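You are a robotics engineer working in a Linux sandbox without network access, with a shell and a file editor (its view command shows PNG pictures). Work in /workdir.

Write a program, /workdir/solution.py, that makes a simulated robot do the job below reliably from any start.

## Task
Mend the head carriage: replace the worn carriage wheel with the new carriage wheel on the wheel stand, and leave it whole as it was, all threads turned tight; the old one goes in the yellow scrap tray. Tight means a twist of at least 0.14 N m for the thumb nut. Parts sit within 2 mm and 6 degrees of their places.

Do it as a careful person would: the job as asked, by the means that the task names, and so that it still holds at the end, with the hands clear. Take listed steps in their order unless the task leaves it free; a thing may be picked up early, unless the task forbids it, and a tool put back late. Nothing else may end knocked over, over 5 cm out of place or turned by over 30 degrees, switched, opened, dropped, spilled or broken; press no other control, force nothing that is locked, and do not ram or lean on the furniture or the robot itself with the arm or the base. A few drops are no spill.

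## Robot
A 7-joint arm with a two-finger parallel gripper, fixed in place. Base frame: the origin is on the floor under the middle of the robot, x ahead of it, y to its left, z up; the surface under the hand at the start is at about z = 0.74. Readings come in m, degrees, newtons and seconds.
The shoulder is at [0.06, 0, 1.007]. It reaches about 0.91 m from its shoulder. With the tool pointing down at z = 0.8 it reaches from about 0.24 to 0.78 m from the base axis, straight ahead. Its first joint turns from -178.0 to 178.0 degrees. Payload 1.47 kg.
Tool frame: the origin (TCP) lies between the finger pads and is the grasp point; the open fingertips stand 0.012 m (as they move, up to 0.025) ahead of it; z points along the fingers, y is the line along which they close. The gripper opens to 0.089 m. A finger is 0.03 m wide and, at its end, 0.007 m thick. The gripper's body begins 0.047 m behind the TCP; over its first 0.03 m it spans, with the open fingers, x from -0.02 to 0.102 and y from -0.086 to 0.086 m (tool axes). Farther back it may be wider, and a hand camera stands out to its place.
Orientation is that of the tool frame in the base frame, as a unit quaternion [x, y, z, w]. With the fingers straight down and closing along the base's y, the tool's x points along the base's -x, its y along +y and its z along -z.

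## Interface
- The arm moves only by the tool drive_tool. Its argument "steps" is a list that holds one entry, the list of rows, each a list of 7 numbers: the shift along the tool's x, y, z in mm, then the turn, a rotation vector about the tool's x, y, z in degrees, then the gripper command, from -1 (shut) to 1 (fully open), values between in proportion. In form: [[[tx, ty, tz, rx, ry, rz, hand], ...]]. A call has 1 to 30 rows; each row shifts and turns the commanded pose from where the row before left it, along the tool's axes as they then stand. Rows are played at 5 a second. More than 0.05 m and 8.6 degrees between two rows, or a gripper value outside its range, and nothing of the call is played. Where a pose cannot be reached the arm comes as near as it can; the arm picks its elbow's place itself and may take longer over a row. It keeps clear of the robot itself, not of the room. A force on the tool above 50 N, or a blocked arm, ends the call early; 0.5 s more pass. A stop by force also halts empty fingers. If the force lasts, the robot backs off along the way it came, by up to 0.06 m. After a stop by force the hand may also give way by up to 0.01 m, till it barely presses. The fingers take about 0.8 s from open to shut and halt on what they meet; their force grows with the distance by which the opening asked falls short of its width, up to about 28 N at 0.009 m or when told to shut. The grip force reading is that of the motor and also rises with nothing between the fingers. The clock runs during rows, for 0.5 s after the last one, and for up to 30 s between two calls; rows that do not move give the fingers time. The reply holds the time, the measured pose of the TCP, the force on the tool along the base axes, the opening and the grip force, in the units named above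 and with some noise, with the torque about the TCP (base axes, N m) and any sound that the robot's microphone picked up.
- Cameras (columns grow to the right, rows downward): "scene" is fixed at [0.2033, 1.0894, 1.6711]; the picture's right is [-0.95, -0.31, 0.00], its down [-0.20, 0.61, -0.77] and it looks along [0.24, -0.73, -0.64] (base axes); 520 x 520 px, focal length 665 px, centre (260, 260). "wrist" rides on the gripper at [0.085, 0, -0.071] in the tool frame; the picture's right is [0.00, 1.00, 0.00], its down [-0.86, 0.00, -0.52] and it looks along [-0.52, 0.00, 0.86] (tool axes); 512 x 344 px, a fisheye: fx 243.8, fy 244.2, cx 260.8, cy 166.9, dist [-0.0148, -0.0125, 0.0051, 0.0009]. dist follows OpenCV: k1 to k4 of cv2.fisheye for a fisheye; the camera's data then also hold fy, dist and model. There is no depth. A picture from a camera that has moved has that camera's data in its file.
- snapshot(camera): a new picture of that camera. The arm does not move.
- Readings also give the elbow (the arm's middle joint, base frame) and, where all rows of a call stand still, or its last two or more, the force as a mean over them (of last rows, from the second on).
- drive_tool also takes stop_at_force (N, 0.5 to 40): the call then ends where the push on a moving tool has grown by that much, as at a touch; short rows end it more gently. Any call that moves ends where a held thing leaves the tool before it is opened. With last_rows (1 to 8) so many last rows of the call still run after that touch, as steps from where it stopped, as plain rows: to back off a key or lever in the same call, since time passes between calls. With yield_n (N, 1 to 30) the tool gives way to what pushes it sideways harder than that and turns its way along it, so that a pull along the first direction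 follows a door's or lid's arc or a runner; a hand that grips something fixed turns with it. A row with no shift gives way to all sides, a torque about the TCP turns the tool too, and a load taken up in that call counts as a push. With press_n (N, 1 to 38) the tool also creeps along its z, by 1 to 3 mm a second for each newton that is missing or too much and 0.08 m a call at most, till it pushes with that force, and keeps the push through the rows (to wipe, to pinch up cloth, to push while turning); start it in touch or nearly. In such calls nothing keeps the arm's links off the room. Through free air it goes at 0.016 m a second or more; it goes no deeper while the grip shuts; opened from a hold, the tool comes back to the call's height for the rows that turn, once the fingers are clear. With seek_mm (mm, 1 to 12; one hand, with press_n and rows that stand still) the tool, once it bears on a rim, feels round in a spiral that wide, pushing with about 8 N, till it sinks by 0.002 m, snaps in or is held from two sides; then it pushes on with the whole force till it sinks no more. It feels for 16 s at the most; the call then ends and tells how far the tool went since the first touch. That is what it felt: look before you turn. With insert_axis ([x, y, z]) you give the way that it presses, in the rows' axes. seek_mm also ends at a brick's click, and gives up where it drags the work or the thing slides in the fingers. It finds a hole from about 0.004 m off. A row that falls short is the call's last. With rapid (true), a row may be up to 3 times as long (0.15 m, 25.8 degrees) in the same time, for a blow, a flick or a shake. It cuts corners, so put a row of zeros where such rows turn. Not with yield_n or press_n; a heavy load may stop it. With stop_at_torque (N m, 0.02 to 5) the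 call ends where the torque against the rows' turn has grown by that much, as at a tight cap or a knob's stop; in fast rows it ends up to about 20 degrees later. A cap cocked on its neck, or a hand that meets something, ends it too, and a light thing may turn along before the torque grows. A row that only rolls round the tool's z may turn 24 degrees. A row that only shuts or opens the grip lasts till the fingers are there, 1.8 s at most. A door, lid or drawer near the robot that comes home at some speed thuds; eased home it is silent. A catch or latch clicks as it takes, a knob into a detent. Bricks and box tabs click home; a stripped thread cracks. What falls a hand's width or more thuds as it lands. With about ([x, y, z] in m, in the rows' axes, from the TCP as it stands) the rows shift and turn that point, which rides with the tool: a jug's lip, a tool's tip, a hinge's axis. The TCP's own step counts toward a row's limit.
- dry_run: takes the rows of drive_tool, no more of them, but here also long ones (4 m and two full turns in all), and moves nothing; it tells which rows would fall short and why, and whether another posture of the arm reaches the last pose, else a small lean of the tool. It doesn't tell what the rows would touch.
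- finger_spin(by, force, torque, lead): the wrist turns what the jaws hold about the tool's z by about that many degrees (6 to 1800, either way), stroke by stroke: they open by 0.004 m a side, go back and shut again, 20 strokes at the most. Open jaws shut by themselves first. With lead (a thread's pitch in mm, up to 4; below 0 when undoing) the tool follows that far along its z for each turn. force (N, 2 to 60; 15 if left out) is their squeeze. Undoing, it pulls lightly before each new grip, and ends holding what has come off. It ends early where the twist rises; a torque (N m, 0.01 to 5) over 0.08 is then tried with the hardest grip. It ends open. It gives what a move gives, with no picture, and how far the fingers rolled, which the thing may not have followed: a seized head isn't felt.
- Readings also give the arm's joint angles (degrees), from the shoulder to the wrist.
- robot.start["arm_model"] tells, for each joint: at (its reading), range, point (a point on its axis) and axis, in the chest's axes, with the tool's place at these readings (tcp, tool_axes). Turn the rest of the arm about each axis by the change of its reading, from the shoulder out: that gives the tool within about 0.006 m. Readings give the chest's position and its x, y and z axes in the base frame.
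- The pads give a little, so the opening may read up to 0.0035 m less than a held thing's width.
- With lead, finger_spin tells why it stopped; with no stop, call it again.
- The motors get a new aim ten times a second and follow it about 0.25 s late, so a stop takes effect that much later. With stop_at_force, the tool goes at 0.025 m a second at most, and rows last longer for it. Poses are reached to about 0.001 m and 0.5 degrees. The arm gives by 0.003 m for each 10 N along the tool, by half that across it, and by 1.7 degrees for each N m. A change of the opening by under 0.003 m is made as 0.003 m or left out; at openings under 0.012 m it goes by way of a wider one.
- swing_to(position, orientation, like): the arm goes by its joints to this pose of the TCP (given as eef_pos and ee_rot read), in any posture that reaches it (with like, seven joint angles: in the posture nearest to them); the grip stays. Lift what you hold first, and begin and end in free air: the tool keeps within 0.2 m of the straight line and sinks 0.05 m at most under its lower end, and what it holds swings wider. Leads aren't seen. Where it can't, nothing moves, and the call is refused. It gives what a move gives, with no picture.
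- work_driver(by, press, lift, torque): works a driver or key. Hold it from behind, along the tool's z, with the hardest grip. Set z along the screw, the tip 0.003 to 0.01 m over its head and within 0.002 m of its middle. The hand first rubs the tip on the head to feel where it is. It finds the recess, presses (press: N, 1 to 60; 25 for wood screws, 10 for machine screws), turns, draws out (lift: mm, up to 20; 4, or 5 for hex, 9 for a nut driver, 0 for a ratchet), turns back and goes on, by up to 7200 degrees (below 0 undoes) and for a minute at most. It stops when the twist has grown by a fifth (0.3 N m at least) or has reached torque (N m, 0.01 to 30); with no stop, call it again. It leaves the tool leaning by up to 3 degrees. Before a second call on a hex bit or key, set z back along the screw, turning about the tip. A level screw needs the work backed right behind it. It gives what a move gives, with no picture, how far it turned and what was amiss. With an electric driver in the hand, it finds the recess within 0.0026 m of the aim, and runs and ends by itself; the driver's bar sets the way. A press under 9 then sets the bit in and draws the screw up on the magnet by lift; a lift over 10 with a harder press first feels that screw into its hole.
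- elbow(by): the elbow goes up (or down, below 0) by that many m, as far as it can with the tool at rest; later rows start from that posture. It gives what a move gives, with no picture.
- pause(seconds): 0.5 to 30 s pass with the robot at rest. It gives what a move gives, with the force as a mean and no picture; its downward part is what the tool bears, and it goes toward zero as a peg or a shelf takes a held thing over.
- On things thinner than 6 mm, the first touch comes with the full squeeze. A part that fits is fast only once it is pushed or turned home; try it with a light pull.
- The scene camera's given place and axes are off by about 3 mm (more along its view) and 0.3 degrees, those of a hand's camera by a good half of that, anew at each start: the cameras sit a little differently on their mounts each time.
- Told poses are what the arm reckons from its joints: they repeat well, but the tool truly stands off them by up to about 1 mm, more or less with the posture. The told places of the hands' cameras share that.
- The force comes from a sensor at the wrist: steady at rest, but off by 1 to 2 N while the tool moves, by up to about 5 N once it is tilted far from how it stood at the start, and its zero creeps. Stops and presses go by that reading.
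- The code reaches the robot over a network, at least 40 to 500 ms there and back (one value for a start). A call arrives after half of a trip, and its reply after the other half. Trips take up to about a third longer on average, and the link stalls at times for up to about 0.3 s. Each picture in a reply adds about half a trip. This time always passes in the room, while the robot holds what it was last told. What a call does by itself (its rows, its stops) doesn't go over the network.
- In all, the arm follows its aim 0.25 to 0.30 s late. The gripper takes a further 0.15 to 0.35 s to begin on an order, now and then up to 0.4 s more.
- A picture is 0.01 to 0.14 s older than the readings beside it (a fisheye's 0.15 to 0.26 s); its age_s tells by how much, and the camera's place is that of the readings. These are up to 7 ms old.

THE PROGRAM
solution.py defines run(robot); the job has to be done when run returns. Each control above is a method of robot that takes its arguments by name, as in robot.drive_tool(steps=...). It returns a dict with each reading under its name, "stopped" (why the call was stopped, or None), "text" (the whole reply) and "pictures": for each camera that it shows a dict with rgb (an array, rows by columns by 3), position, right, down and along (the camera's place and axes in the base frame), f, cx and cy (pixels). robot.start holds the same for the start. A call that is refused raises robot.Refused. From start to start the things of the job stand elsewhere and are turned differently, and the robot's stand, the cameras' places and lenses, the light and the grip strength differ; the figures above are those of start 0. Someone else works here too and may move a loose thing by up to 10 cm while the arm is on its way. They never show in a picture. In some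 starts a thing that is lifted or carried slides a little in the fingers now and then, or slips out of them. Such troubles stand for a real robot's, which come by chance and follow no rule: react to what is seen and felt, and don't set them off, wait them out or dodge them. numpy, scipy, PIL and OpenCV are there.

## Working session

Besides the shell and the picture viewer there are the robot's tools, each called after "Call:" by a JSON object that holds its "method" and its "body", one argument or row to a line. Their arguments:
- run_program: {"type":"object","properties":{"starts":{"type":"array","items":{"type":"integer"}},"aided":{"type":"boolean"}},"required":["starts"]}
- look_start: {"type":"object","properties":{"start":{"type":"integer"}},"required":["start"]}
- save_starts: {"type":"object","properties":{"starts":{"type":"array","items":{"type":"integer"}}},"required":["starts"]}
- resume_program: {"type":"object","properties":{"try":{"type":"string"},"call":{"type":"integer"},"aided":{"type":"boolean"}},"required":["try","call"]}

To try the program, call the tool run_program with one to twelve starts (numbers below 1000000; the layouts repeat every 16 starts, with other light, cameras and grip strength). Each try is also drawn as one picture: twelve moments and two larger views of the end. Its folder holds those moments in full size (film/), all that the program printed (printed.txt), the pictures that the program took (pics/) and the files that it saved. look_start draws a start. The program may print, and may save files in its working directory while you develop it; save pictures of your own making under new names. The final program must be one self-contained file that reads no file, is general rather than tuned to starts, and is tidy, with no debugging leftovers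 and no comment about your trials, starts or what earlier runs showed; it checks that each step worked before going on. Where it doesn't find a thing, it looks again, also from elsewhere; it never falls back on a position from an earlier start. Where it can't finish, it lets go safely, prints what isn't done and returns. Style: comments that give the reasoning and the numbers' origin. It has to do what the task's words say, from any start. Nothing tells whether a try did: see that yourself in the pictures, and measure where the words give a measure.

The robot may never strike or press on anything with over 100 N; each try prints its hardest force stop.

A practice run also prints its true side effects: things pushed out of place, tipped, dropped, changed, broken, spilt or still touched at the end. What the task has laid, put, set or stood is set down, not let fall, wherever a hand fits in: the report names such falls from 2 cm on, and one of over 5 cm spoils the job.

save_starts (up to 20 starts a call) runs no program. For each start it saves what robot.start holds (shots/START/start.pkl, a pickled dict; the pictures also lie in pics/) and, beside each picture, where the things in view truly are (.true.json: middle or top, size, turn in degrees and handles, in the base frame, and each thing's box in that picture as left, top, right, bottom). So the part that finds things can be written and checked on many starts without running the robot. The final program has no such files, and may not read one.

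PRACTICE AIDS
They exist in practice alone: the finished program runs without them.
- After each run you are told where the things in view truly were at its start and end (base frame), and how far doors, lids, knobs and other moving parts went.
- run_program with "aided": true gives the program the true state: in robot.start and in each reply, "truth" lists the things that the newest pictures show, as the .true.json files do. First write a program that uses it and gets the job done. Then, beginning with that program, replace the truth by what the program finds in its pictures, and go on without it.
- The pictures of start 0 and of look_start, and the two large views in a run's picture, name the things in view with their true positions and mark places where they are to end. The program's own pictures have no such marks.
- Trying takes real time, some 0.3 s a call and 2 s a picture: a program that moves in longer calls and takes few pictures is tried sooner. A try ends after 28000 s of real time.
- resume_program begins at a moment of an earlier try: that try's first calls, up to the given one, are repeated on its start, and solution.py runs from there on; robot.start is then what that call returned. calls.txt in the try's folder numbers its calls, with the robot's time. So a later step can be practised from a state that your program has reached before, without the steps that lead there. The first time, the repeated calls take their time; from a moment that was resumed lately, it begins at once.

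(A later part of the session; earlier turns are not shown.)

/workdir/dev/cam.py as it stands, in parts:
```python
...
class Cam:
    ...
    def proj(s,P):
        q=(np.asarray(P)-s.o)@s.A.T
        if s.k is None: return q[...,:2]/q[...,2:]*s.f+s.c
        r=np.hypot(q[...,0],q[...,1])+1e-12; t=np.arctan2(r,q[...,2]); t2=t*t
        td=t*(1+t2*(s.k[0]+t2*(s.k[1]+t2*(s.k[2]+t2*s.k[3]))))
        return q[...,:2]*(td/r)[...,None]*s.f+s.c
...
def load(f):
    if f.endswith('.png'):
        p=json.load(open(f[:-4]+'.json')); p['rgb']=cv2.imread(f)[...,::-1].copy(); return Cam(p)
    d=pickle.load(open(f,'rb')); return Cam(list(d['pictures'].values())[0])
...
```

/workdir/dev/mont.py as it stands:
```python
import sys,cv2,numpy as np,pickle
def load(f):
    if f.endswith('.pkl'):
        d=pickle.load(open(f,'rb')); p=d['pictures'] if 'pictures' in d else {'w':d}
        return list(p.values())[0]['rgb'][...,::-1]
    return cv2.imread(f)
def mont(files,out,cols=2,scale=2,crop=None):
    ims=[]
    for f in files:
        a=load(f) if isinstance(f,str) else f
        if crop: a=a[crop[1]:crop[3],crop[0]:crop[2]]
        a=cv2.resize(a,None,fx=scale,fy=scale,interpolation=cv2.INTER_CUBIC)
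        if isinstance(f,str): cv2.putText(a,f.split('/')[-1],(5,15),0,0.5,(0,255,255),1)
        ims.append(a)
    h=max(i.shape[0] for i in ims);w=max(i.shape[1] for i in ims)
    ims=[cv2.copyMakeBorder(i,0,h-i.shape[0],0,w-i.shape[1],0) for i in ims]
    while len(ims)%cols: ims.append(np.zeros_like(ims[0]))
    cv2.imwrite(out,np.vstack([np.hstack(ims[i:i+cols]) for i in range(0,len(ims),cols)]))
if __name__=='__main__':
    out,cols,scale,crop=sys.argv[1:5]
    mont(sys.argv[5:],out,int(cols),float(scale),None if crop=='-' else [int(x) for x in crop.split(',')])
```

View /workdir/tmp/m.png

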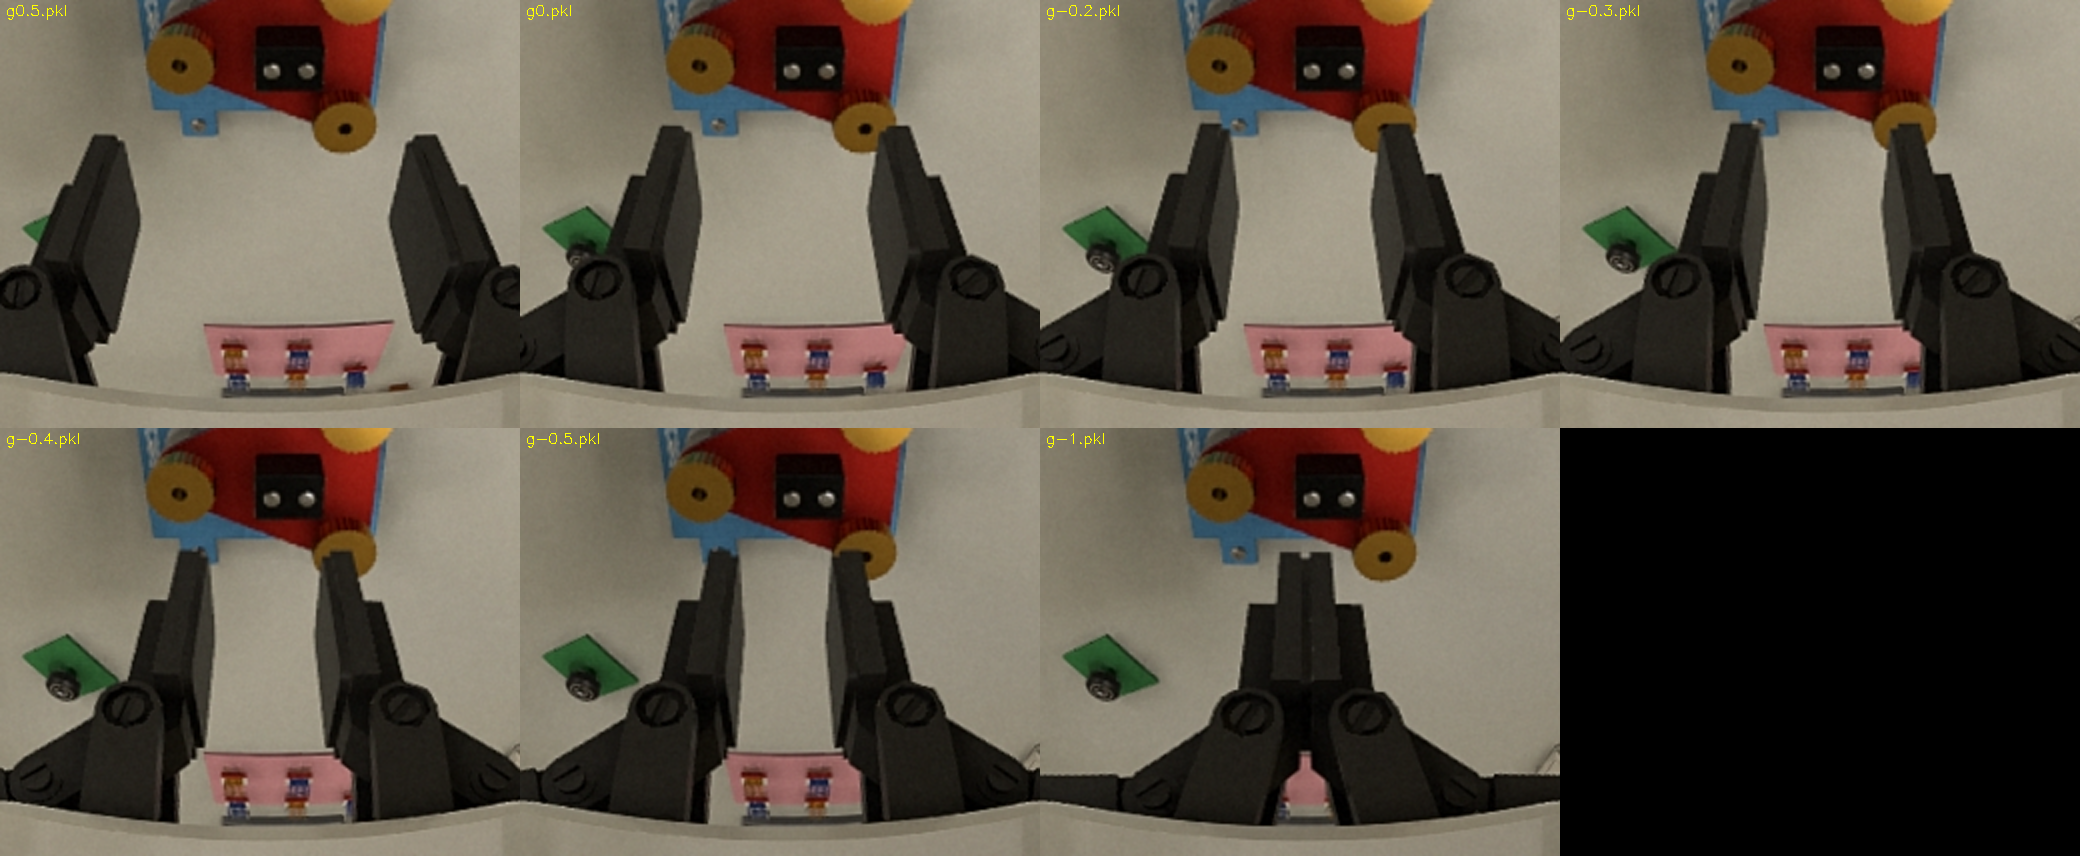

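```bash
cd /workdir; cat > dev/base.py <<'E'
import numpy as np, cv2, pickle, time
from scipy.spatial.transform import Rotation as Rot
np.set_printoptions(precision=4, suppress=True, linewidth=160)
R0 = np.diag([-1.0, 1.0, -1.0])
def ori(yaw=0, lean=0):
    return Rot.from_euler('z', yaw, degrees=True).as_matrix() @ Rot.from_euler('y', -lean, degrees=True).as_matrix() @ R0
def G(w): return float(np.clip(w/0.0887*2-1,-1,1))
def yawof(R): return float(np.degrees(np.arctan2(-R[0,1],R[1,1])))
class Arm:
    def __init__(s, robot):
        s.r = robot; s.grip = 1.0; s.take(robot.start); s.sync()
        if robot.start['width']<0.08: s.grip=G(robot.start['width']) if robot.start['finger_force']<5 else -1
    def sync(s): s.cp=s.p.copy(); s.cR=s.R.copy()
    def take(s, rep):
        s.rep = rep
        s.p = np.array(rep['eef_pos'], float); s.R = Rot.from_quat(rep['ee_rot']).as_matrix()
        return rep
    def show(s,tag=''):
        r=s.rep
        extra=[l for l in r['text'].split('\n') if l.split(':')[0] not in ('time','eef_pos','ee_rot','force','wrist_torque','width','finger_force','joint angles','elbow','chest position','chest axes',"joints allow a turn about the tool's z of")]
        print(tag,'t',r['time'],s.p,'err',(s.p-s.cp)*1000,'yaw %.1f'%yawof(s.R),'tilt',np.round(np.degrees(s.R[:2,2]),1),'F',r['force'],'T',r['wrist_torque'],'w',r['width'],r['finger_force'],'j7',r['joint angles'][6],extra)
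    def rows(s, p, R, step=0.04, rstep=8):
        rv = Rot.from_matrix(s.cR.T @ R).as_rotvec()
        d = np.asarray(p) - s.cp
        n = int(max(1, np.ceil(np.linalg.norm(d)/step), np.ceil(np.degrees(np.linalg.norm(rv))/rstep)))
        out=[]; Rc=s.cR.copy()
        for i in range(n):
            out.append([*(Rc.T @ d/n*1000), *np.degrees(rv/n), s.grip])
            Rc = Rc @ Rot.from_rotvec(rv/n).as_matrix()
        return [[float(x) for x in r] for r in out]
    def play(s,rows,tag='go',**kw):
        s.take(s.r.drive_tool(steps=[rows], **kw))
        for r in rows:
            s.cp=s.cp+s.cR@np.array(r[:3])/1000; s.cR=s.cR@Rot.from_rotvec(r[3:6],degrees=True).as_matrix()
        s.show(tag)
        if s.rep['stopped'] or 'press_n' in kw or 'yield_n' in kw or np.linalg.norm(s.p-s.cp)>0.008: s.sync(); return False
        return True
    def go(s, p, R=None, grip=None, step=0.04, rstep=8, still=0, **kw):
        R = s.cR if R is None else R
        if grip is not None: s.grip=grip
        rows = s.rows(np.array(p), R, step=step, rstep=rstep)+[[0,0,0,0,0,0,s.grip]]*still
        for i in range(0,len(rows),30):
            if not s.play(rows[i:i+30],**kw): break
        return s.rep
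    def hand(s,g):
        s.grip=g; s.play([[0,0,0,0,0,0,g]],'hand')
    def spin(s,**kw):
        s.take(s.r.finger_spin(**kw)); s.show(f'spin {kw}'); s.sync()
        s.grip=-1 if s.rep['finger_force']>8 else G(s.rep['width'])
    def snap(s, name, cam='wrist'):
        rep = s.r.snapshot(camera=cam)
        rep['state']={k:v for k,v in s.rep.items() if k not in('pictures',)}
        pickle.dump(rep, open(f'{name}.pkl','wb'))
        return rep
def thing(rep, name):
    return [t for t in rep['truth'] if t['name']==name]
def tr(rep,*names):
    for t in rep['truth']:
        if t['name'] in names: print('    ',t['name'],t['centre'],t['yaw'],t['tilt'],t['foot_top_z'])
E
cat > dev/e3.py <<'E'
def run(robot):
    a = Arm(robot)
    n = np.array(min((t['centre'] for t in thing(robot.start,'thumb nut')), key=lambda c:c[0]))
    a.go([n[0],n[1],0.83], ori(-90), grip=G(0.036))
    a.go([n[0],n[1],0.8035], step=0.01, stop_at_force=8, still=2)
    a.snap('s0')
    a.spin(by=-60,lead=-0.8,force=30)
    tr(a.snap('s1'),'thumb nut')
    a.spin(by=-90,lead=-0.8,force=30)
    tr(a.snap('s2'),'thumb nut')
    a.spin(by=-360,lead=-0.8)
    tr(a.snap('s3'),'thumb nut')
    for i in range(3):
        a.spin(by=-1080,lead=-0.8)
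        tr(a.snap(f's{4+i}'),'thumb nut')
        if a.grip==-1: break
    a.go(a.cp+[0,0,0.02],step=0.004,stop_at_force=8)
    tr(a.snap('s8'),'thumb nut')
E
cat dev/base.py dev/e3.py > solution.py
```

```text
(no output)
```

Call:
{"method": "run_program", "body": {
  "starts": [0],
  "aided": true
}}

```text
start 0: the program ran to its end; ended at 69 s after 13 calls; force stops 0; side effects: none; picture: runs/004_start0/film.png
truly, at the start (base frame, m): carriage wheel middle [0.566, 0.166, 0.759], turned -90.0 degrees; carriage wheel middle [0.403, -0.022, 0.757], turned -59.0 degrees; front plate middle [0.536, 0.138, 0.778], turned -90.0 degrees; thumb nut middle [0.566, 0.166, 0.78], turned -90.0 degrees; thumb nut middle [0.566, 0.11, 0.78], turned -90.0 degrees; thumb nut middle [0.505, 0.138, 0.78], turned -90.0 degrees; worn carriage wheel middle [0.505, 0.138, 0.759], turned -90.0 degrees; yellow scrap tray top [0.545, 0.368, 0.744], turned -90.0 degrees; wheel stand middle [0.403, -0.022, 0.748], turned -59.0 degrees; scrap tray middle [0.545, 0.368, 0.752], turned -90.0 degrees
truly, at the end (base frame, m): carriage wheel middle [0.566, 0.166, 0.759], turned -90.0 degrees; carriage wheel middle [0.403, -0.022, 0.757], turned -59.0 degrees; front plate middle [0.535, 0.138, 0.778], turned -90.0 degrees; thumb nut middle [0.566, 0.166, 0.78], turned -90.0 degrees; thumb nut middle [0.566, 0.11, 0.78], turned -90.0 degrees; thumb nut middle [0.505, 0.138, 0.781], turned 14.0 degrees; worn carriage wheel middle [0.505, 0.138, 0.759], turned -90.0 degrees; yellow scrap tray top [0.545, 0.368, 0.744], turned -90.0 degrees; wheel stand middle [0.403, -0.022, 0.748], turned -59.0 degrees; scrap tray middle [0.545, 0.368, 0.752], turned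 -90.0 degrees; gold stepper driver middle [0.508, -0.145, 0.755], turned -90.0 degrees; antistatic mat middle [0.56, -0.17, 0.742], turned -90.0 degrees; blue stepper driver middle [0.508, -0.195, 0.755], turned -90.0 degrees; carriage leaflet middle [0.885, 0.215, 0.873], turned -97.0 degrees
, -0.01] w 0.036 0.1 j7 -80.6 []
go t 5.7 [0.5051 0.1386 0.8074] err [0.1 0.6 3.9] yaw -90.1 tilt [0.5 0.2] F [-0.3, 0.0, 0.7] T [0.0, -0.01, -0.01] w 0.036 0.0 j7 -83.5 ['mean force: [-2.42, -1.14, 7.16]', "stopped in row 5: the force on the tool changed by as much as was asked; the commanded pose now lies on the row's line, as far along as the tool got"]
spin {'by': -60, 'lead': -0.8, 'force': 30} t 22.3 [0.5042 0.138  0.8086] err [-0.9 -0.6  1.2] yaw -30.6 tilt [0.3 0.3] F [0.1, 0.0, 0.1] T [-0.01, 0.02, -0.01] w 0.0367 0.0 j7 -134.2 ['mean force: [0.19, 0.22, -0.73]', 'fingers rolled: -60.0', 'strokes: 3']
     thumb nut [0.566, 0.166, 0.78] -90.0 0 [0.773, 0.787]
     thumb nut [0.566, 0.11, 0.78] -90.0 0 [0.773, 0.787]
     thumb nut [0.505, 0.138, 0.781] -47.0 0 [0.774, 0.788]
spin {'by': -90, 'lead': -0.8, 'force': 30} t 59.1 [0.5068 0.1355 0.8127] err [ 2.6 -2.5  4.1] yaw -90.8 tilt [0.8 0.2] F [0.2, 0.0, 0.0] T [-0.01, 0.03, -0.01] w 0.0 22.5 j7 -74.5 ['mean force: [0.17, 0.06, 0.15]', 'fingers rolled: -60.0', 'strokes: 1', 'stopped: the grip shut on nothing']
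     thumb nut [0.566, 0.166, 0.78] -90.0 0 [0.773, 0.787]
     thumb nut [0.566, 0.11, 0.78] -90.0 0 [0.773, 0.787]
     thumb nut [0.505, 0.138, 0.781] 14.0 0 [0.774, 0.788]
spin {'by': -360, 'lead': -0.8} t 62.1 [0.5068 0.1355 0.8127] err [0. 0. 0.] yaw -90.8 tilt [0.8 0.2] F [0.1, 0.0, 0.1] T [0.0, 0.02, -0.01] w 0.0 22.5 j7 -74.5 ['mean force: [0.16, 0.06, 0.11]', 'fingers rolled: 0.0', 'strokes: 0', 'stopped: the jaws are shut, and hold nothing']
     thumb nut [0.566, 0.166, 0.78] -90.0 0 [0.773, 0.787]
     thumb nut [0.566, 0.11, 0.78] -90.0 0 [0.773, 0.787]
     thumb nut [0.505, 0.138, 0.781] 14.0 0 [0.774, 0.788]
spin {'by': -1080, 'lead': -0.8} t 65.1 [0.5068 0.1355 0.8127] err [0. 0. 0.] yaw -90.8 tilt [0.8 0.2] F [0.2, 0.1, 0.1] T [-0.03, 0.03, -0.01] w 0.0 22.7 j7 -74.5 ['mean force: [0.18, 0.04, 0.08]', 'fingers rolled: 0.0', 'strokes: 0', 'stopped: the jaws are shut, and hold nothing']
     thumb nut [0.566, 0.166, 0.78] -90.0 0 [0.773, 0.787]
     thumb nut [0.566, 0.11, 0.78] -90.0 0 [0.773, 0.787]
     thumb nut [0.505, 0.138, 0.781] 14.0 0 [0.774, 0.788]
go t 67.8 [0.5064 0.1354 0.8331] err [-0.4 -0.1  0.4] yaw -90.8 tilt [0.9 0.2] F [0.2, -0.3, -0.1] T [0.04, 0.04, -0.01] w 0.0 22.4 j7 -73.9 []
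     thumb nut [0.566, 0.166, 0.78] -90.0 0 [0.773, 0.787]
     thumb nut [0.566, 0.11, 0.78] -90.0 0 [0.773, 0.787]
     thumb nut [0.505, 0.138, 0.781] 14.0 0 [0.774, 0.788]
```

```bash
cd /workdir; cat runs/004_start0/printed.txt; python3 dev/mont.py tmp/m.png 4 3 180,130,340,300 runs/004_start0/s*.pkl
```

```text
go t 3.3 [0.5049 0.1386 0.8294] err [-0.1  0.6 -0.6] yaw -89.8 tilt [0.2 0.1] F [0.2, 0.0, -0.1] T [0.0, 0.02, -0.01] w 0.036 0.1 j7 -80.6 []
go t 5.7 [0.5051 0.1386 0.8074] err [0.1 0.6 3.9] yaw -90.1 tilt [0.5 0.2] F [-0.3, 0.0, 0.7] T [0.0, -0.01, -0.01] w 0.036 0.0 j7 -83.5 ['mean force: [-2.42, -1.14, 7.16]', "stopped in row 5: the force on the tool changed by as much as was asked; the commanded pose now lies on the row's line, as far along as the tool got"]
spin {'by': -60, 'lead': -0.8, 'force': 30} t 22.3 [0.5042 0.138  0.8086] err [-0.9 -0.6  1.2] yaw -30.6 tilt [0.3 0.3] F [0.1, 0.0, 0.1] T [-0.01, 0.02, -0.01] w 0.0367 0.0 j7 -134.2 ['mean force: [0.19, 0.22, -0.73]', 'fingers rolled: -60.0', 'strokes: 3']
     thumb nut [0.566, 0.166, 0.78] -90.0 0 [0.773, 0.787]
     thumb nut [0.566, 0.11, 0.78] -90.0 0 [0.773, 0.787]
     thumb nut [0.505, 0.138, 0.781] -47.0 0 [0.774, 0.788]
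spin {'by': -90, 'lead': -0.8, 'force': 30} t 59.1 [0.5068 0.1355 0.8127] err [ 2.6 -2.5  4.1] yaw -90.8 tilt [0.8 0.2] F [0.2, 0.0, 0.0] T [-0.01, 0.03, -0.01] w 0.0 22.5 j7 -74.5 ['mean force: [0.17, 0.06, 0.15]', 'fingers rolled: -60.0', 'strokes: 1', 'stopped: the grip shut on nothing']
     thumb nut [0.566, 0.166, 0.78] -90.0 0 [0.773, 0.787]
     thumb nut [0.566, 0.11, 0.78] -90.0 0 [0.773, 0.787]
     thumb nut [0.505, 0.138, 0.781] 14.0 0 [0.774, 0.788]
spin {'by': -360, 'lead': -0.8} t 62.1 [0.5068 0.1355 0.8127] err [0. 0. 0.] yaw -90.8 tilt [0.8 0.2] F [0.1, 0.0, 0.1] T [0.0, 0.02, -0.01] w 0.0 22.5 j7 -74.5 ['mean force: [0.16, 0.06, 0.11]', 'fingers rolled: 0.0', 'strokes: 0', 'stopped: the jaws are shut, and hold nothing']
     thumb nut [0.566, 0.166, 0.78] -90.0 0 [0.773, 0.787]
     thumb nut [0.566, 0.11, 0.78] -90.0 0 [0.773, 0.787]
     thumb nut [0.505, 0.138, 0.781] 14.0 0 [0.774, 0.788]
spin {'by': -1080, 'lead': -0.8} t 65.1 [0.5068 0.1355 0.8127] err [0. 0. 0.] yaw -90.8 tilt [0.8 0.2] F [0.2, 0.1, 0.1] T [-0.03, 0.03, -0.01] w 0.0 22.7 j7 -74.5 ['mean force: [0.18, 0.04, 0.08]', 'fingers rolled: 0.0', 'strokes: 0', 'stopped: the jaws are shut, and hold nothing']
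     thumb nut [0.566, 0.166, 0.78] -90.0 0 [0.773, 0.787]
     thumb nut [0.566, 0.11, 0.78] -90.0 0 [0.773, 0.787]
     thumb nut [0.505, 0.138, 0.781] 14.0 0 [0.774, 0.788]
go t 67.8 [0.5064 0.1354 0.8331] err [-0.4 -0.1  0.4] yaw -90.8 tilt [0.9 0.2] F [0.2, -0.3, -0.1] T [0.04, 0.04, -0.01] w 0.0 22.4 j7 -73.9 []
     thumb nut [0.566, 0.166, 0.78] -90.0 0 [0.773, 0.787]
     thumb nut [0.566, 0.11, 0.78] -90.0 0 [0.773, 0.787]
     thumb nut [0.505, 0.138, 0.781] 14.0 0 [0.774, 0.788]
```

View /workdir/tmp/m.png

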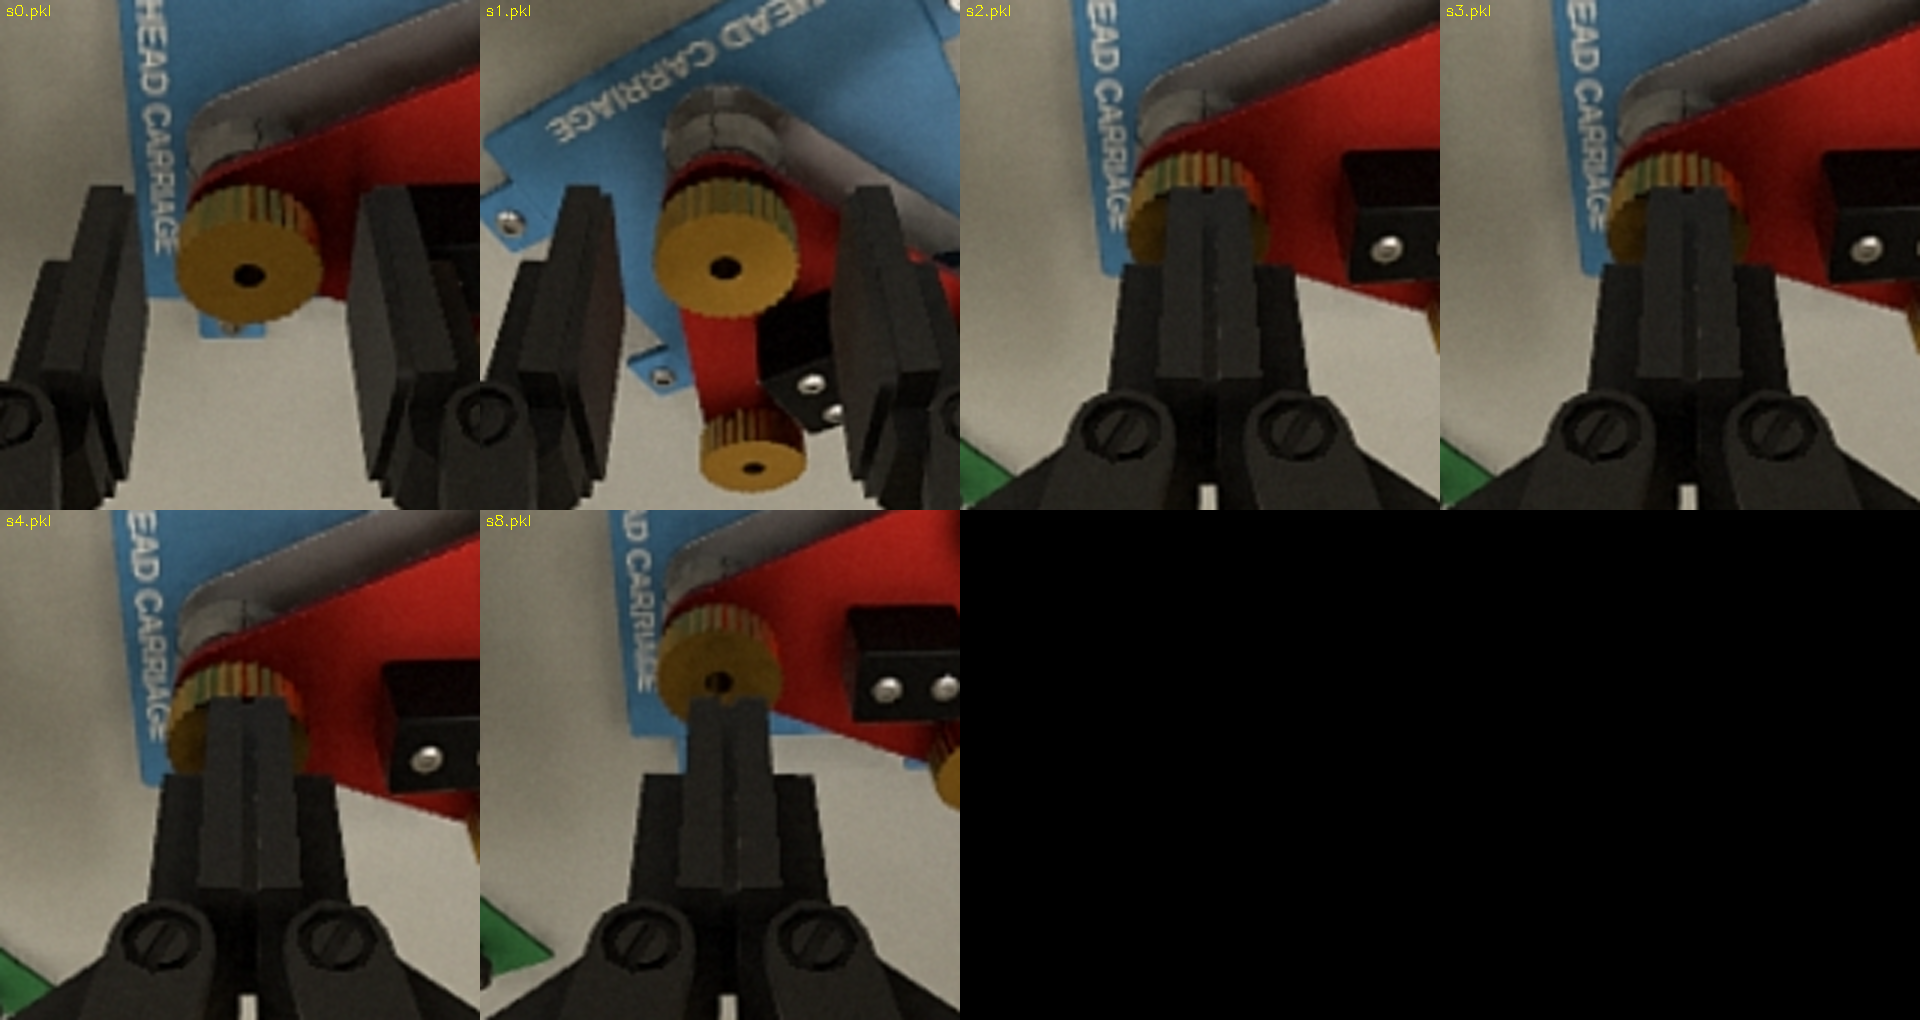

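```bash
cd /workdir; cat > tmp/a.py <<'E'
import sys; sys.path.insert(0,'dev')
from cam import *; from mont import mont
def zoom(f,x0,y0,x1,y1,k,gam=0.6):
    c=load(f); a=c.rgb[y0:y1,x0:x1,::-1]
    a=(255*(a/255.)**gam).astype(np.uint8)
    a=cv2.resize(a,None,fx=k,fy=k,interpolation=cv2.INTER_CUBIC)
    for x in range((x0+9)//10*10,x1,10):
        v=int((x-x0+.5)*k); a[::6,v]=(0,255,255); cv2.putText(a,str(x),(v-12,12),0,0.4,(0,0,255),1)
    for y in range((y0+9)//10*10,y1,10):
        v=int((y-y0+.5)*k); a[v,::6]=(0,255,255); cv2.putText(a,str(y),(0,v+4),0,0.4,(0,0,255),1)
    return a
if __name__=='__main__':
    mont([zoom('runs/003_start0/g-1.pkl',230,180,340,320,6),zoom('runs/003_start0/g-0.2.pkl',280,180,390,320,6),zoom('runs/002_start0/v9.pkl',335,190,445,330,6)],'tmp/m.png',3,1)
E
cp tmp/a.py dev/zoom.py; python3 tmp/a.py
```

```text
(no output)
```

View /workdir/tmp/m.png

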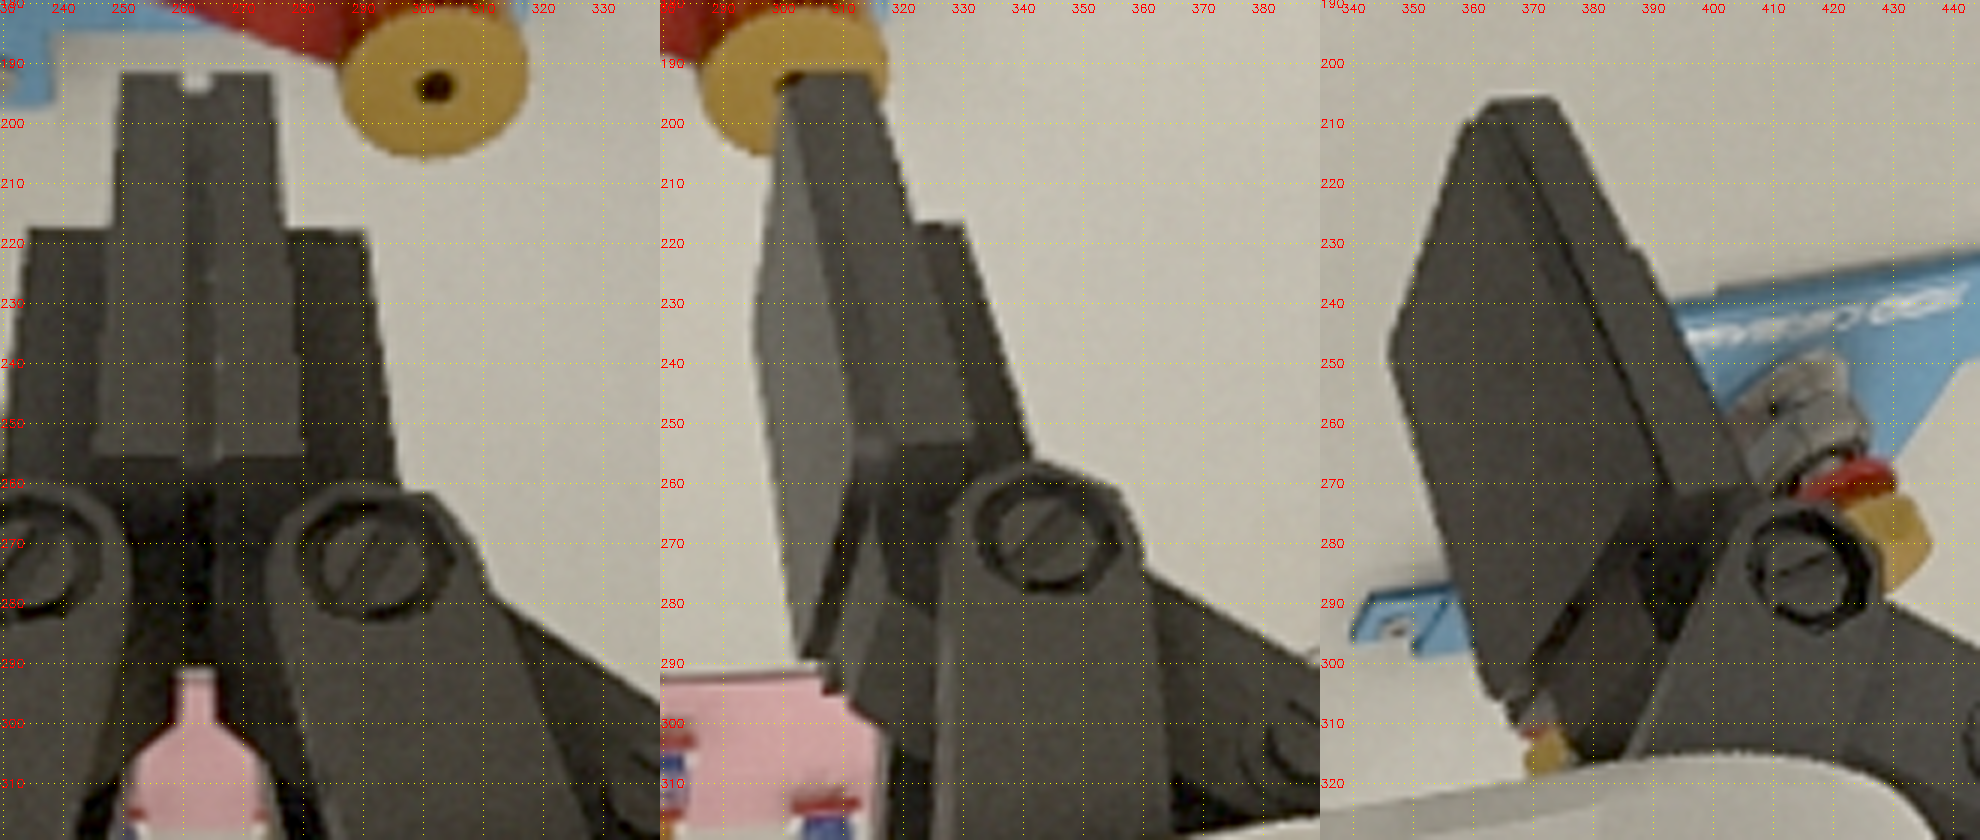

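```bash
cd /workdir; cat > tmp/a.py <<'E'
import sys; sys.path.insert(0,'dev')
from cam import *; from mont import mont; from zoom import zoom
from scipy.optimize import least_squares
np.set_printoptions(precision=4,suppress=True)
c=load('runs/003_start0/g-1.pkl')
c.o=np.array([0.085,0,-0.0706]); a=np.arctan2(.5183,.8552)
c.A=np.array([[0,1,0],[-np.cos(a),0,-np.sin(a)],[-np.sin(a),0,np.cos(a)]])
def off(w):
    y=0.035465-(0.0887-w)/2; return np.array([0,w/2,np.sqrt(0.055**2-y*y)-0.042039])
for name,obs in (('tip outer',[(274.5,191.7),(314,191.5),(373,205.8)]),('rib',[(290.3,218.3),(329.8,216.7),(387.5,231)]),('top',[(279.5,256),(332,253),(405,271)]),('far pad',[None,(295,233),(346,249)])):
    f=lambda P:np.concatenate([c.proj(P+off(w))-o for w,o in zip((0,0.036,0.0887),obs) if o])
    r=least_squares(f,[0.01,0.005,0.01]); print(name,r.x,r.fun)
mont([zoom('runs/002_start0/v2.pkl',225,65,300,150,9),zoom('runs/002_start0/v3.pkl',225,165,300,250,9),zoom('runs/003_start0/g0.5.pkl',235,125,310,210,9),zoom('runs/002_start0/v7.pkl',215,200,290,285,9),zoom('runs/004_start0/s8.pkl',280,140,355,225,9),zoom('runs/002_start0/v6.pkl',225,225,300,310,9)],'tmp/m.png',3,1)
E
python3 tmp/a.py
```

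```text
tip outer [0.0176 0.0065 0.0065] [ 0.4194 -0.0626 -0.6277 -0.187   0.2183  0.2494]
rib [ 0.0094  0.0136 -0.0025] [ 0.4895 -0.4274 -0.7249  0.0936  0.2636  0.3495]
top [ 0.0179  0.0066 -0.0307] [ 0.6809 -0.4025 -1.1131  0.335   0.4999  0.0996]
far pad [-0.0119  0.0003  0.0074] [-0.2558  0.8617  0.2179 -0.8437]
```

View /workdir/tmp/m.png

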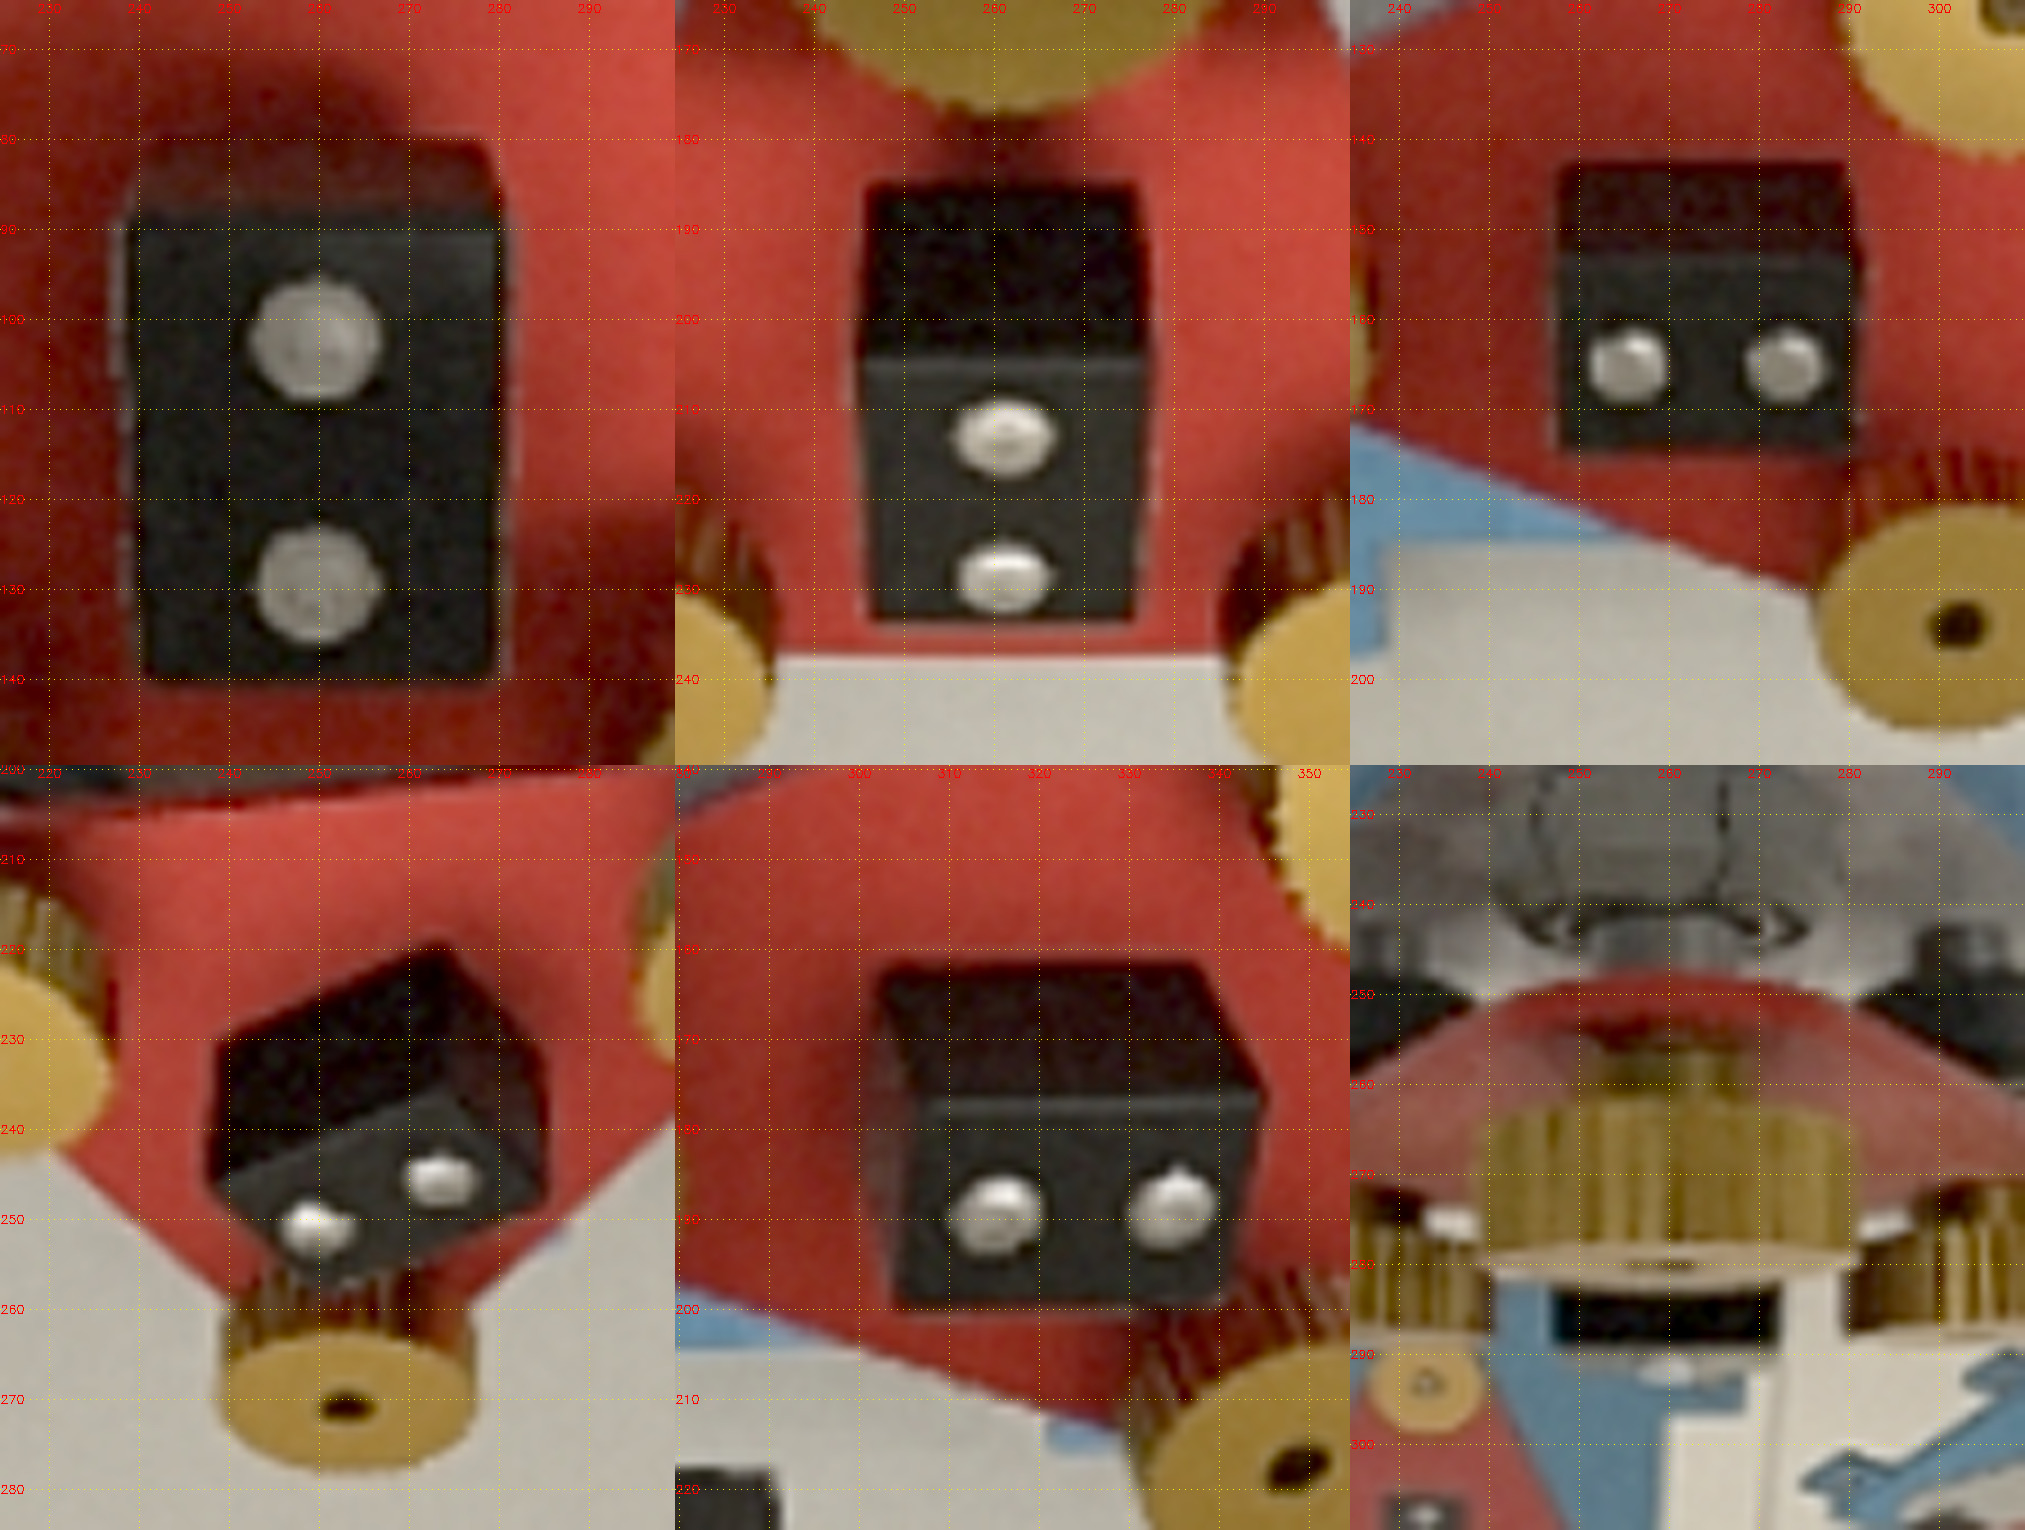

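```bash
cd /workdir; cat > tmp/a.py <<'E'
import sys; sys.path.insert(0,'dev')
from cam import *
from scipy.optimize import least_squares
np.set_printoptions(precision=4,suppress=True)
C={k:load(f) for k,f in dict(v2='runs/002_start0/v2.pkl',v3='runs/002_start0/v3.pkl',g='runs/003_start0/g0.5.pkl',v7='runs/002_start0/v7.pkl',s8='runs/004_start0/s8.pkl',v6='runs/002_start0/v6.pkl').items()}
def tri(n,**o):
    r=least_squares(lambda P:np.concatenate([C[k].proj(P)-v for k,v in o.items()]),[0.54,0.138,0.78]); print(n,r.x,r.fun.round(1))
tri('screw front',v2=(259.6,102.3),v3=(261,213),g=(255.4,165.2),v7=(263.4,245.6),s8=(315.2,189.6))
tri('screw rear',v2=(259.8,129.5),v3=(261,228.6),g=(272.8,165.2),v7=(249.6,250.5),s8=(334.7,189))
tri('top front right(-y)',v2=(237.5,88),v3=(244.6,204.5),g=(246.7,175),v7=(264,236),s8=(303.6,200.5))
tri('top rear right(-y)',v2=(239.5,141),v3=(246,234),g=(281.6,175),v7=(237.2,246.5),s8=(340.5,199.5))
tri('top front left',v2=(281.5,88.5),v3=(277.6,204.5),g=(246.7,153),v7=(275.6,248.5),s8=(306.5,177))
tri('bottom front left',v2=(279,80.5),v3=(276,185),g=(248,142.5),s8=(301.7,161.7))
tri('nut right',v7=(210,233),v3=(216,241.3),g=(302,194),s8=(348.6,217.4))
E
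python3 tmp/a.py
cat > dev/e4.py <<'E'
def run(robot):
    a = Arm(robot)
    n = np.array([0.566,0.110])
    # contact height of the open fingers against yaw, at the right rear nut
    a.go([n[0],n[1],0.83], ori(-60), grip=G(0.031))
    for yaw in (-20,-30,-40,-50,-60,-70,-80,-90,-100,-110,-120,-130,-140):
        a.go([n[0],n[1],0.817], ori(yaw), still=1)
        print('YAW',yaw)
        a.go([n[0],n[1],0.7995], step=0.001, stop_at_force=4)
        if yaw==-80: a.snap('p')
        a.go([n[0],n[1],0.817])
E
cat dev/base.py dev/e4.py > solution.py
```

```text
screw front [0.5366 0.1382 0.7932] [ 0.3 -1.5  0.7 -0.7  7.   0.8  1.2  0.8 -2.7  1.4]
screw rear [0.5484 0.1382 0.7931] [ 0.1 -1.6  0.5 -0.7  6.9  0.8  1.5  1.2 -2.8  1.2]
top front right(-y) [0.5308 0.1298 0.7928] [ 0.7 -1.4  0.6 -1.2  7.4  1.2  1.3  0.5 -2.4  1.9]
top rear right(-y) [0.554  0.1296 0.7924] [ 0.4 -1.5  0.3 -0.3  5.7  1.   0.9  0.7 -2.4  1. ]
top front left [0.5311 0.1468 0.7926] [ 0.3 -1.4  1.  -1.1  7.1  1.5  1.6  0.8 -2.3  1.1]
bottom front left [0.5307 0.1472 0.7766] [ 0.7 -1.8  1.3 -0.4  6.2  1.1 -2.5  1.4]
nut right [0.5664 0.1103 0.7879] [-0.8  0.2  0.5 -0.1 -0.3 -0.1 -0.4  0.2]
```

Call:
{"method": "run_program", "body": {
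  "starts": [0],
  "aided": true
}}

```text
start 0: the program ran to its end; ended at 84 s after 41 calls; force stops 0; side effects: none; picture: runs/005_start0/film.png
truly, at the start (base frame, m): carriage wheel middle [0.566, 0.166, 0.759], turned -90.0 degrees; carriage wheel middle [0.403, -0.022, 0.757], turned -59.0 degrees; front plate middle [0.536, 0.138, 0.778], turned -90.0 degrees; thumb nut middle [0.566, 0.166, 0.78], turned -90.0 degrees; thumb nut middle [0.566, 0.11, 0.78], turned -90.0 degrees; thumb nut middle [0.505, 0.138, 0.78], turned -90.0 degrees; worn carriage wheel middle [0.505, 0.138, 0.759], turned -90.0 degrees; yellow scrap tray top [0.545, 0.368, 0.744], turned -90.0 degrees; wheel stand middle [0.403, -0.022, 0.748], turned -59.0 degrees; scrap tray middle [0.545, 0.368, 0.752], turned -90.0 degrees
truly, at the end (base frame, m): carriage wheel middle [0.566, 0.166, 0.759], turned -90.0 degrees; carriage wheel middle [0.566, 0.11, 0.759], turned -90.0 degrees; carriage wheel middle [0.403, -0.022, 0.757], turned -59.0 degrees; front plate middle [0.536, 0.138, 0.778], turned -90.0 degrees; thumb nut middle [0.566, 0.166, 0.78], turned -90.0 degrees; thumb nut middle [0.566, 0.11, 0.78], turned -90.0 degrees; thumb nut middle [0.505, 0.138, 0.78], turned -90.0 degrees; worn carriage wheel middle [0.506, 0.138, 0.759], turned -90.0 degrees; yellow scrap tray top [0.545, 0.368, 0.744], turned -90.0 degrees; wheel stand middle [0.403, -0.022, 0.748], turned -59.0 degrees; blue stepper driver middle [0.56, -0.145, 0.755], turned -90.0 degrees; scrap tray middle [0.545, 0.368, 0.752], turned -90.0 degrees; gold stepper driver middle [0.508, -0.145, 0.755], turned -90.0 degrees; antistatic mat middle [0.56, -0.17, 0.742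], turned -90.0 degrees; gold stepper driver middle [0.56, -0.195, 0.755], turned -90.0 degrees; blue stepper driver middle [0.612, -0.195, 0.755], turned -90.0 degrees
 0. ] yaw -100.2 tilt [ 0.3 -0. ] F [0.4, -0.1, -0.2] T [0.01, 0.06, -0.01] w 0.0307 0.0 j7 -86.0 []
go t 67.7 [0.5652 0.1104 0.8169] err [-0.8  0.4 -0.1] yaw -110.0 tilt [-0.  -0.2] F [0.1, 0.0, -0.1] T [-0.01, 0.01, 0.0] w 0.0307 0.1 j7 -76.9 []
YAW -110
go t 69.7 [0.5654 0.1105 0.8157] err [-0.6  0.5 16.2] yaw -110.0 tilt [-0.  -0.2] F [0.0, 0.2, 0.3] T [0.01, 0.04, 0.0] w 0.0312 0.3 j7 -77.0 ["stopped in row 5: the force on the tool changed by as much as was asked; the commanded pose now lies on the row's line, as far along as the tool got"]
go t 70.8 [0.5652 0.1104 0.8168] err [-0.8  0.4 -0.2] yaw -110.0 tilt [-0.  -0.2] F [0.2, 0.0, -0.2] T [-0.01, 0.03, 0.0] w 0.0307 0.0 j7 -76.9 []
go t 72.3 [0.5661 0.1095 0.8169] err [ 0.1 -0.5 -0.1] yaw -120.3 tilt [-0.1  0.5] F [0.2, 0.1, 0.0] T [-0.03, 0.03, 0.0] w 0.0307 0.0 j7 -67.9 []
YAW -120
go t 74.3 [0.5664 0.1096 0.8155] err [ 0.4 -0.4 16. ] yaw -120.3 tilt [-0.2  0.3] F [0.0, -0.1, 0.7] T [0.01, 0.03, 0.01] w 0.0312 0.5 j7 -68.1 ["stopped in row 5: the force on the tool changed by as much as was asked; the commanded pose now lies on the row's line, as far along as the tool got"]
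go t 75.4 [0.5658 0.1105 0.8168] err [-0.2  0.5 -0.2] yaw -120.1 tilt [-0.2  0.3] F [0.1, 0.0, 0.1] T [0.0, 0.01, 0.0] w 0.0307 0.0 j7 -67.8 []
go t 76.9 [0.5654 0.1099 0.8171] err [-0.6 -0.1  0.1] yaw -129.6 tilt [ 0.2 -0.1] F [0.3, 0.0, 0.0] T [-0.01, 0.05, -0.01] w 0.0307 0.0 j7 -58.7 []
YAW -130
go t 78.6 [0.5658 0.1101 0.8158] err [-0.2  0.1 16.3] yaw -129.6 tilt [ 0.2 -0.1] F [0.2, -0.1, 0.4] T [0.01, 0.03, -0.01] w 0.0307 0.1 j7 -58.8 ["stopped in row 4: the force on the tool changed by as much as was asked; the commanded pose now lies on the row's line, as far along as the tool got"]
go t 79.7 [0.5657 0.1097 0.8169] err [-0.3 -0.3 -0.1] yaw -129.6 tilt [ 0.2 -0.1] F [0.2, 0.1, -0.1] T [-0.02, 0.03, -0.01] w 0.0307 0.1 j7 -58.7 []
go t 81.3 [0.5657 0.11   0.8167] err [-0.3  0.  -0.3] yaw -140.2 tilt [ 0.  -0.1] F [0.3, -0.1, 0.0] T [0.0, 0.05, -0.01] w 0.0307 0.0 j7 -48.9 []
YAW -140
go t 83.2 [0.5657 0.1103 0.8158] err [-0.3  0.3 16.3] yaw -140.1 tilt [-0.1 -0.1] F [0.1, -0.1, 0.3] T [0.03, 0.05, 0.0] w 0.0312 0.3 j7 -49.0 ["stopped in row 4: the force on the tool changed by as much as was asked; the commanded pose now lies on the row's line, as far along as the tool got"]
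go t 84.3 [0.5656 0.1102 0.8167] err [-0.4  0.2 -0.3] yaw -140.2 tilt [ 0.  -0.1] F [0.2, -0.1, -0.2] T [0.01, 0.04, -0.01] w 0.0307 0.1 j7 -48.9 []
```

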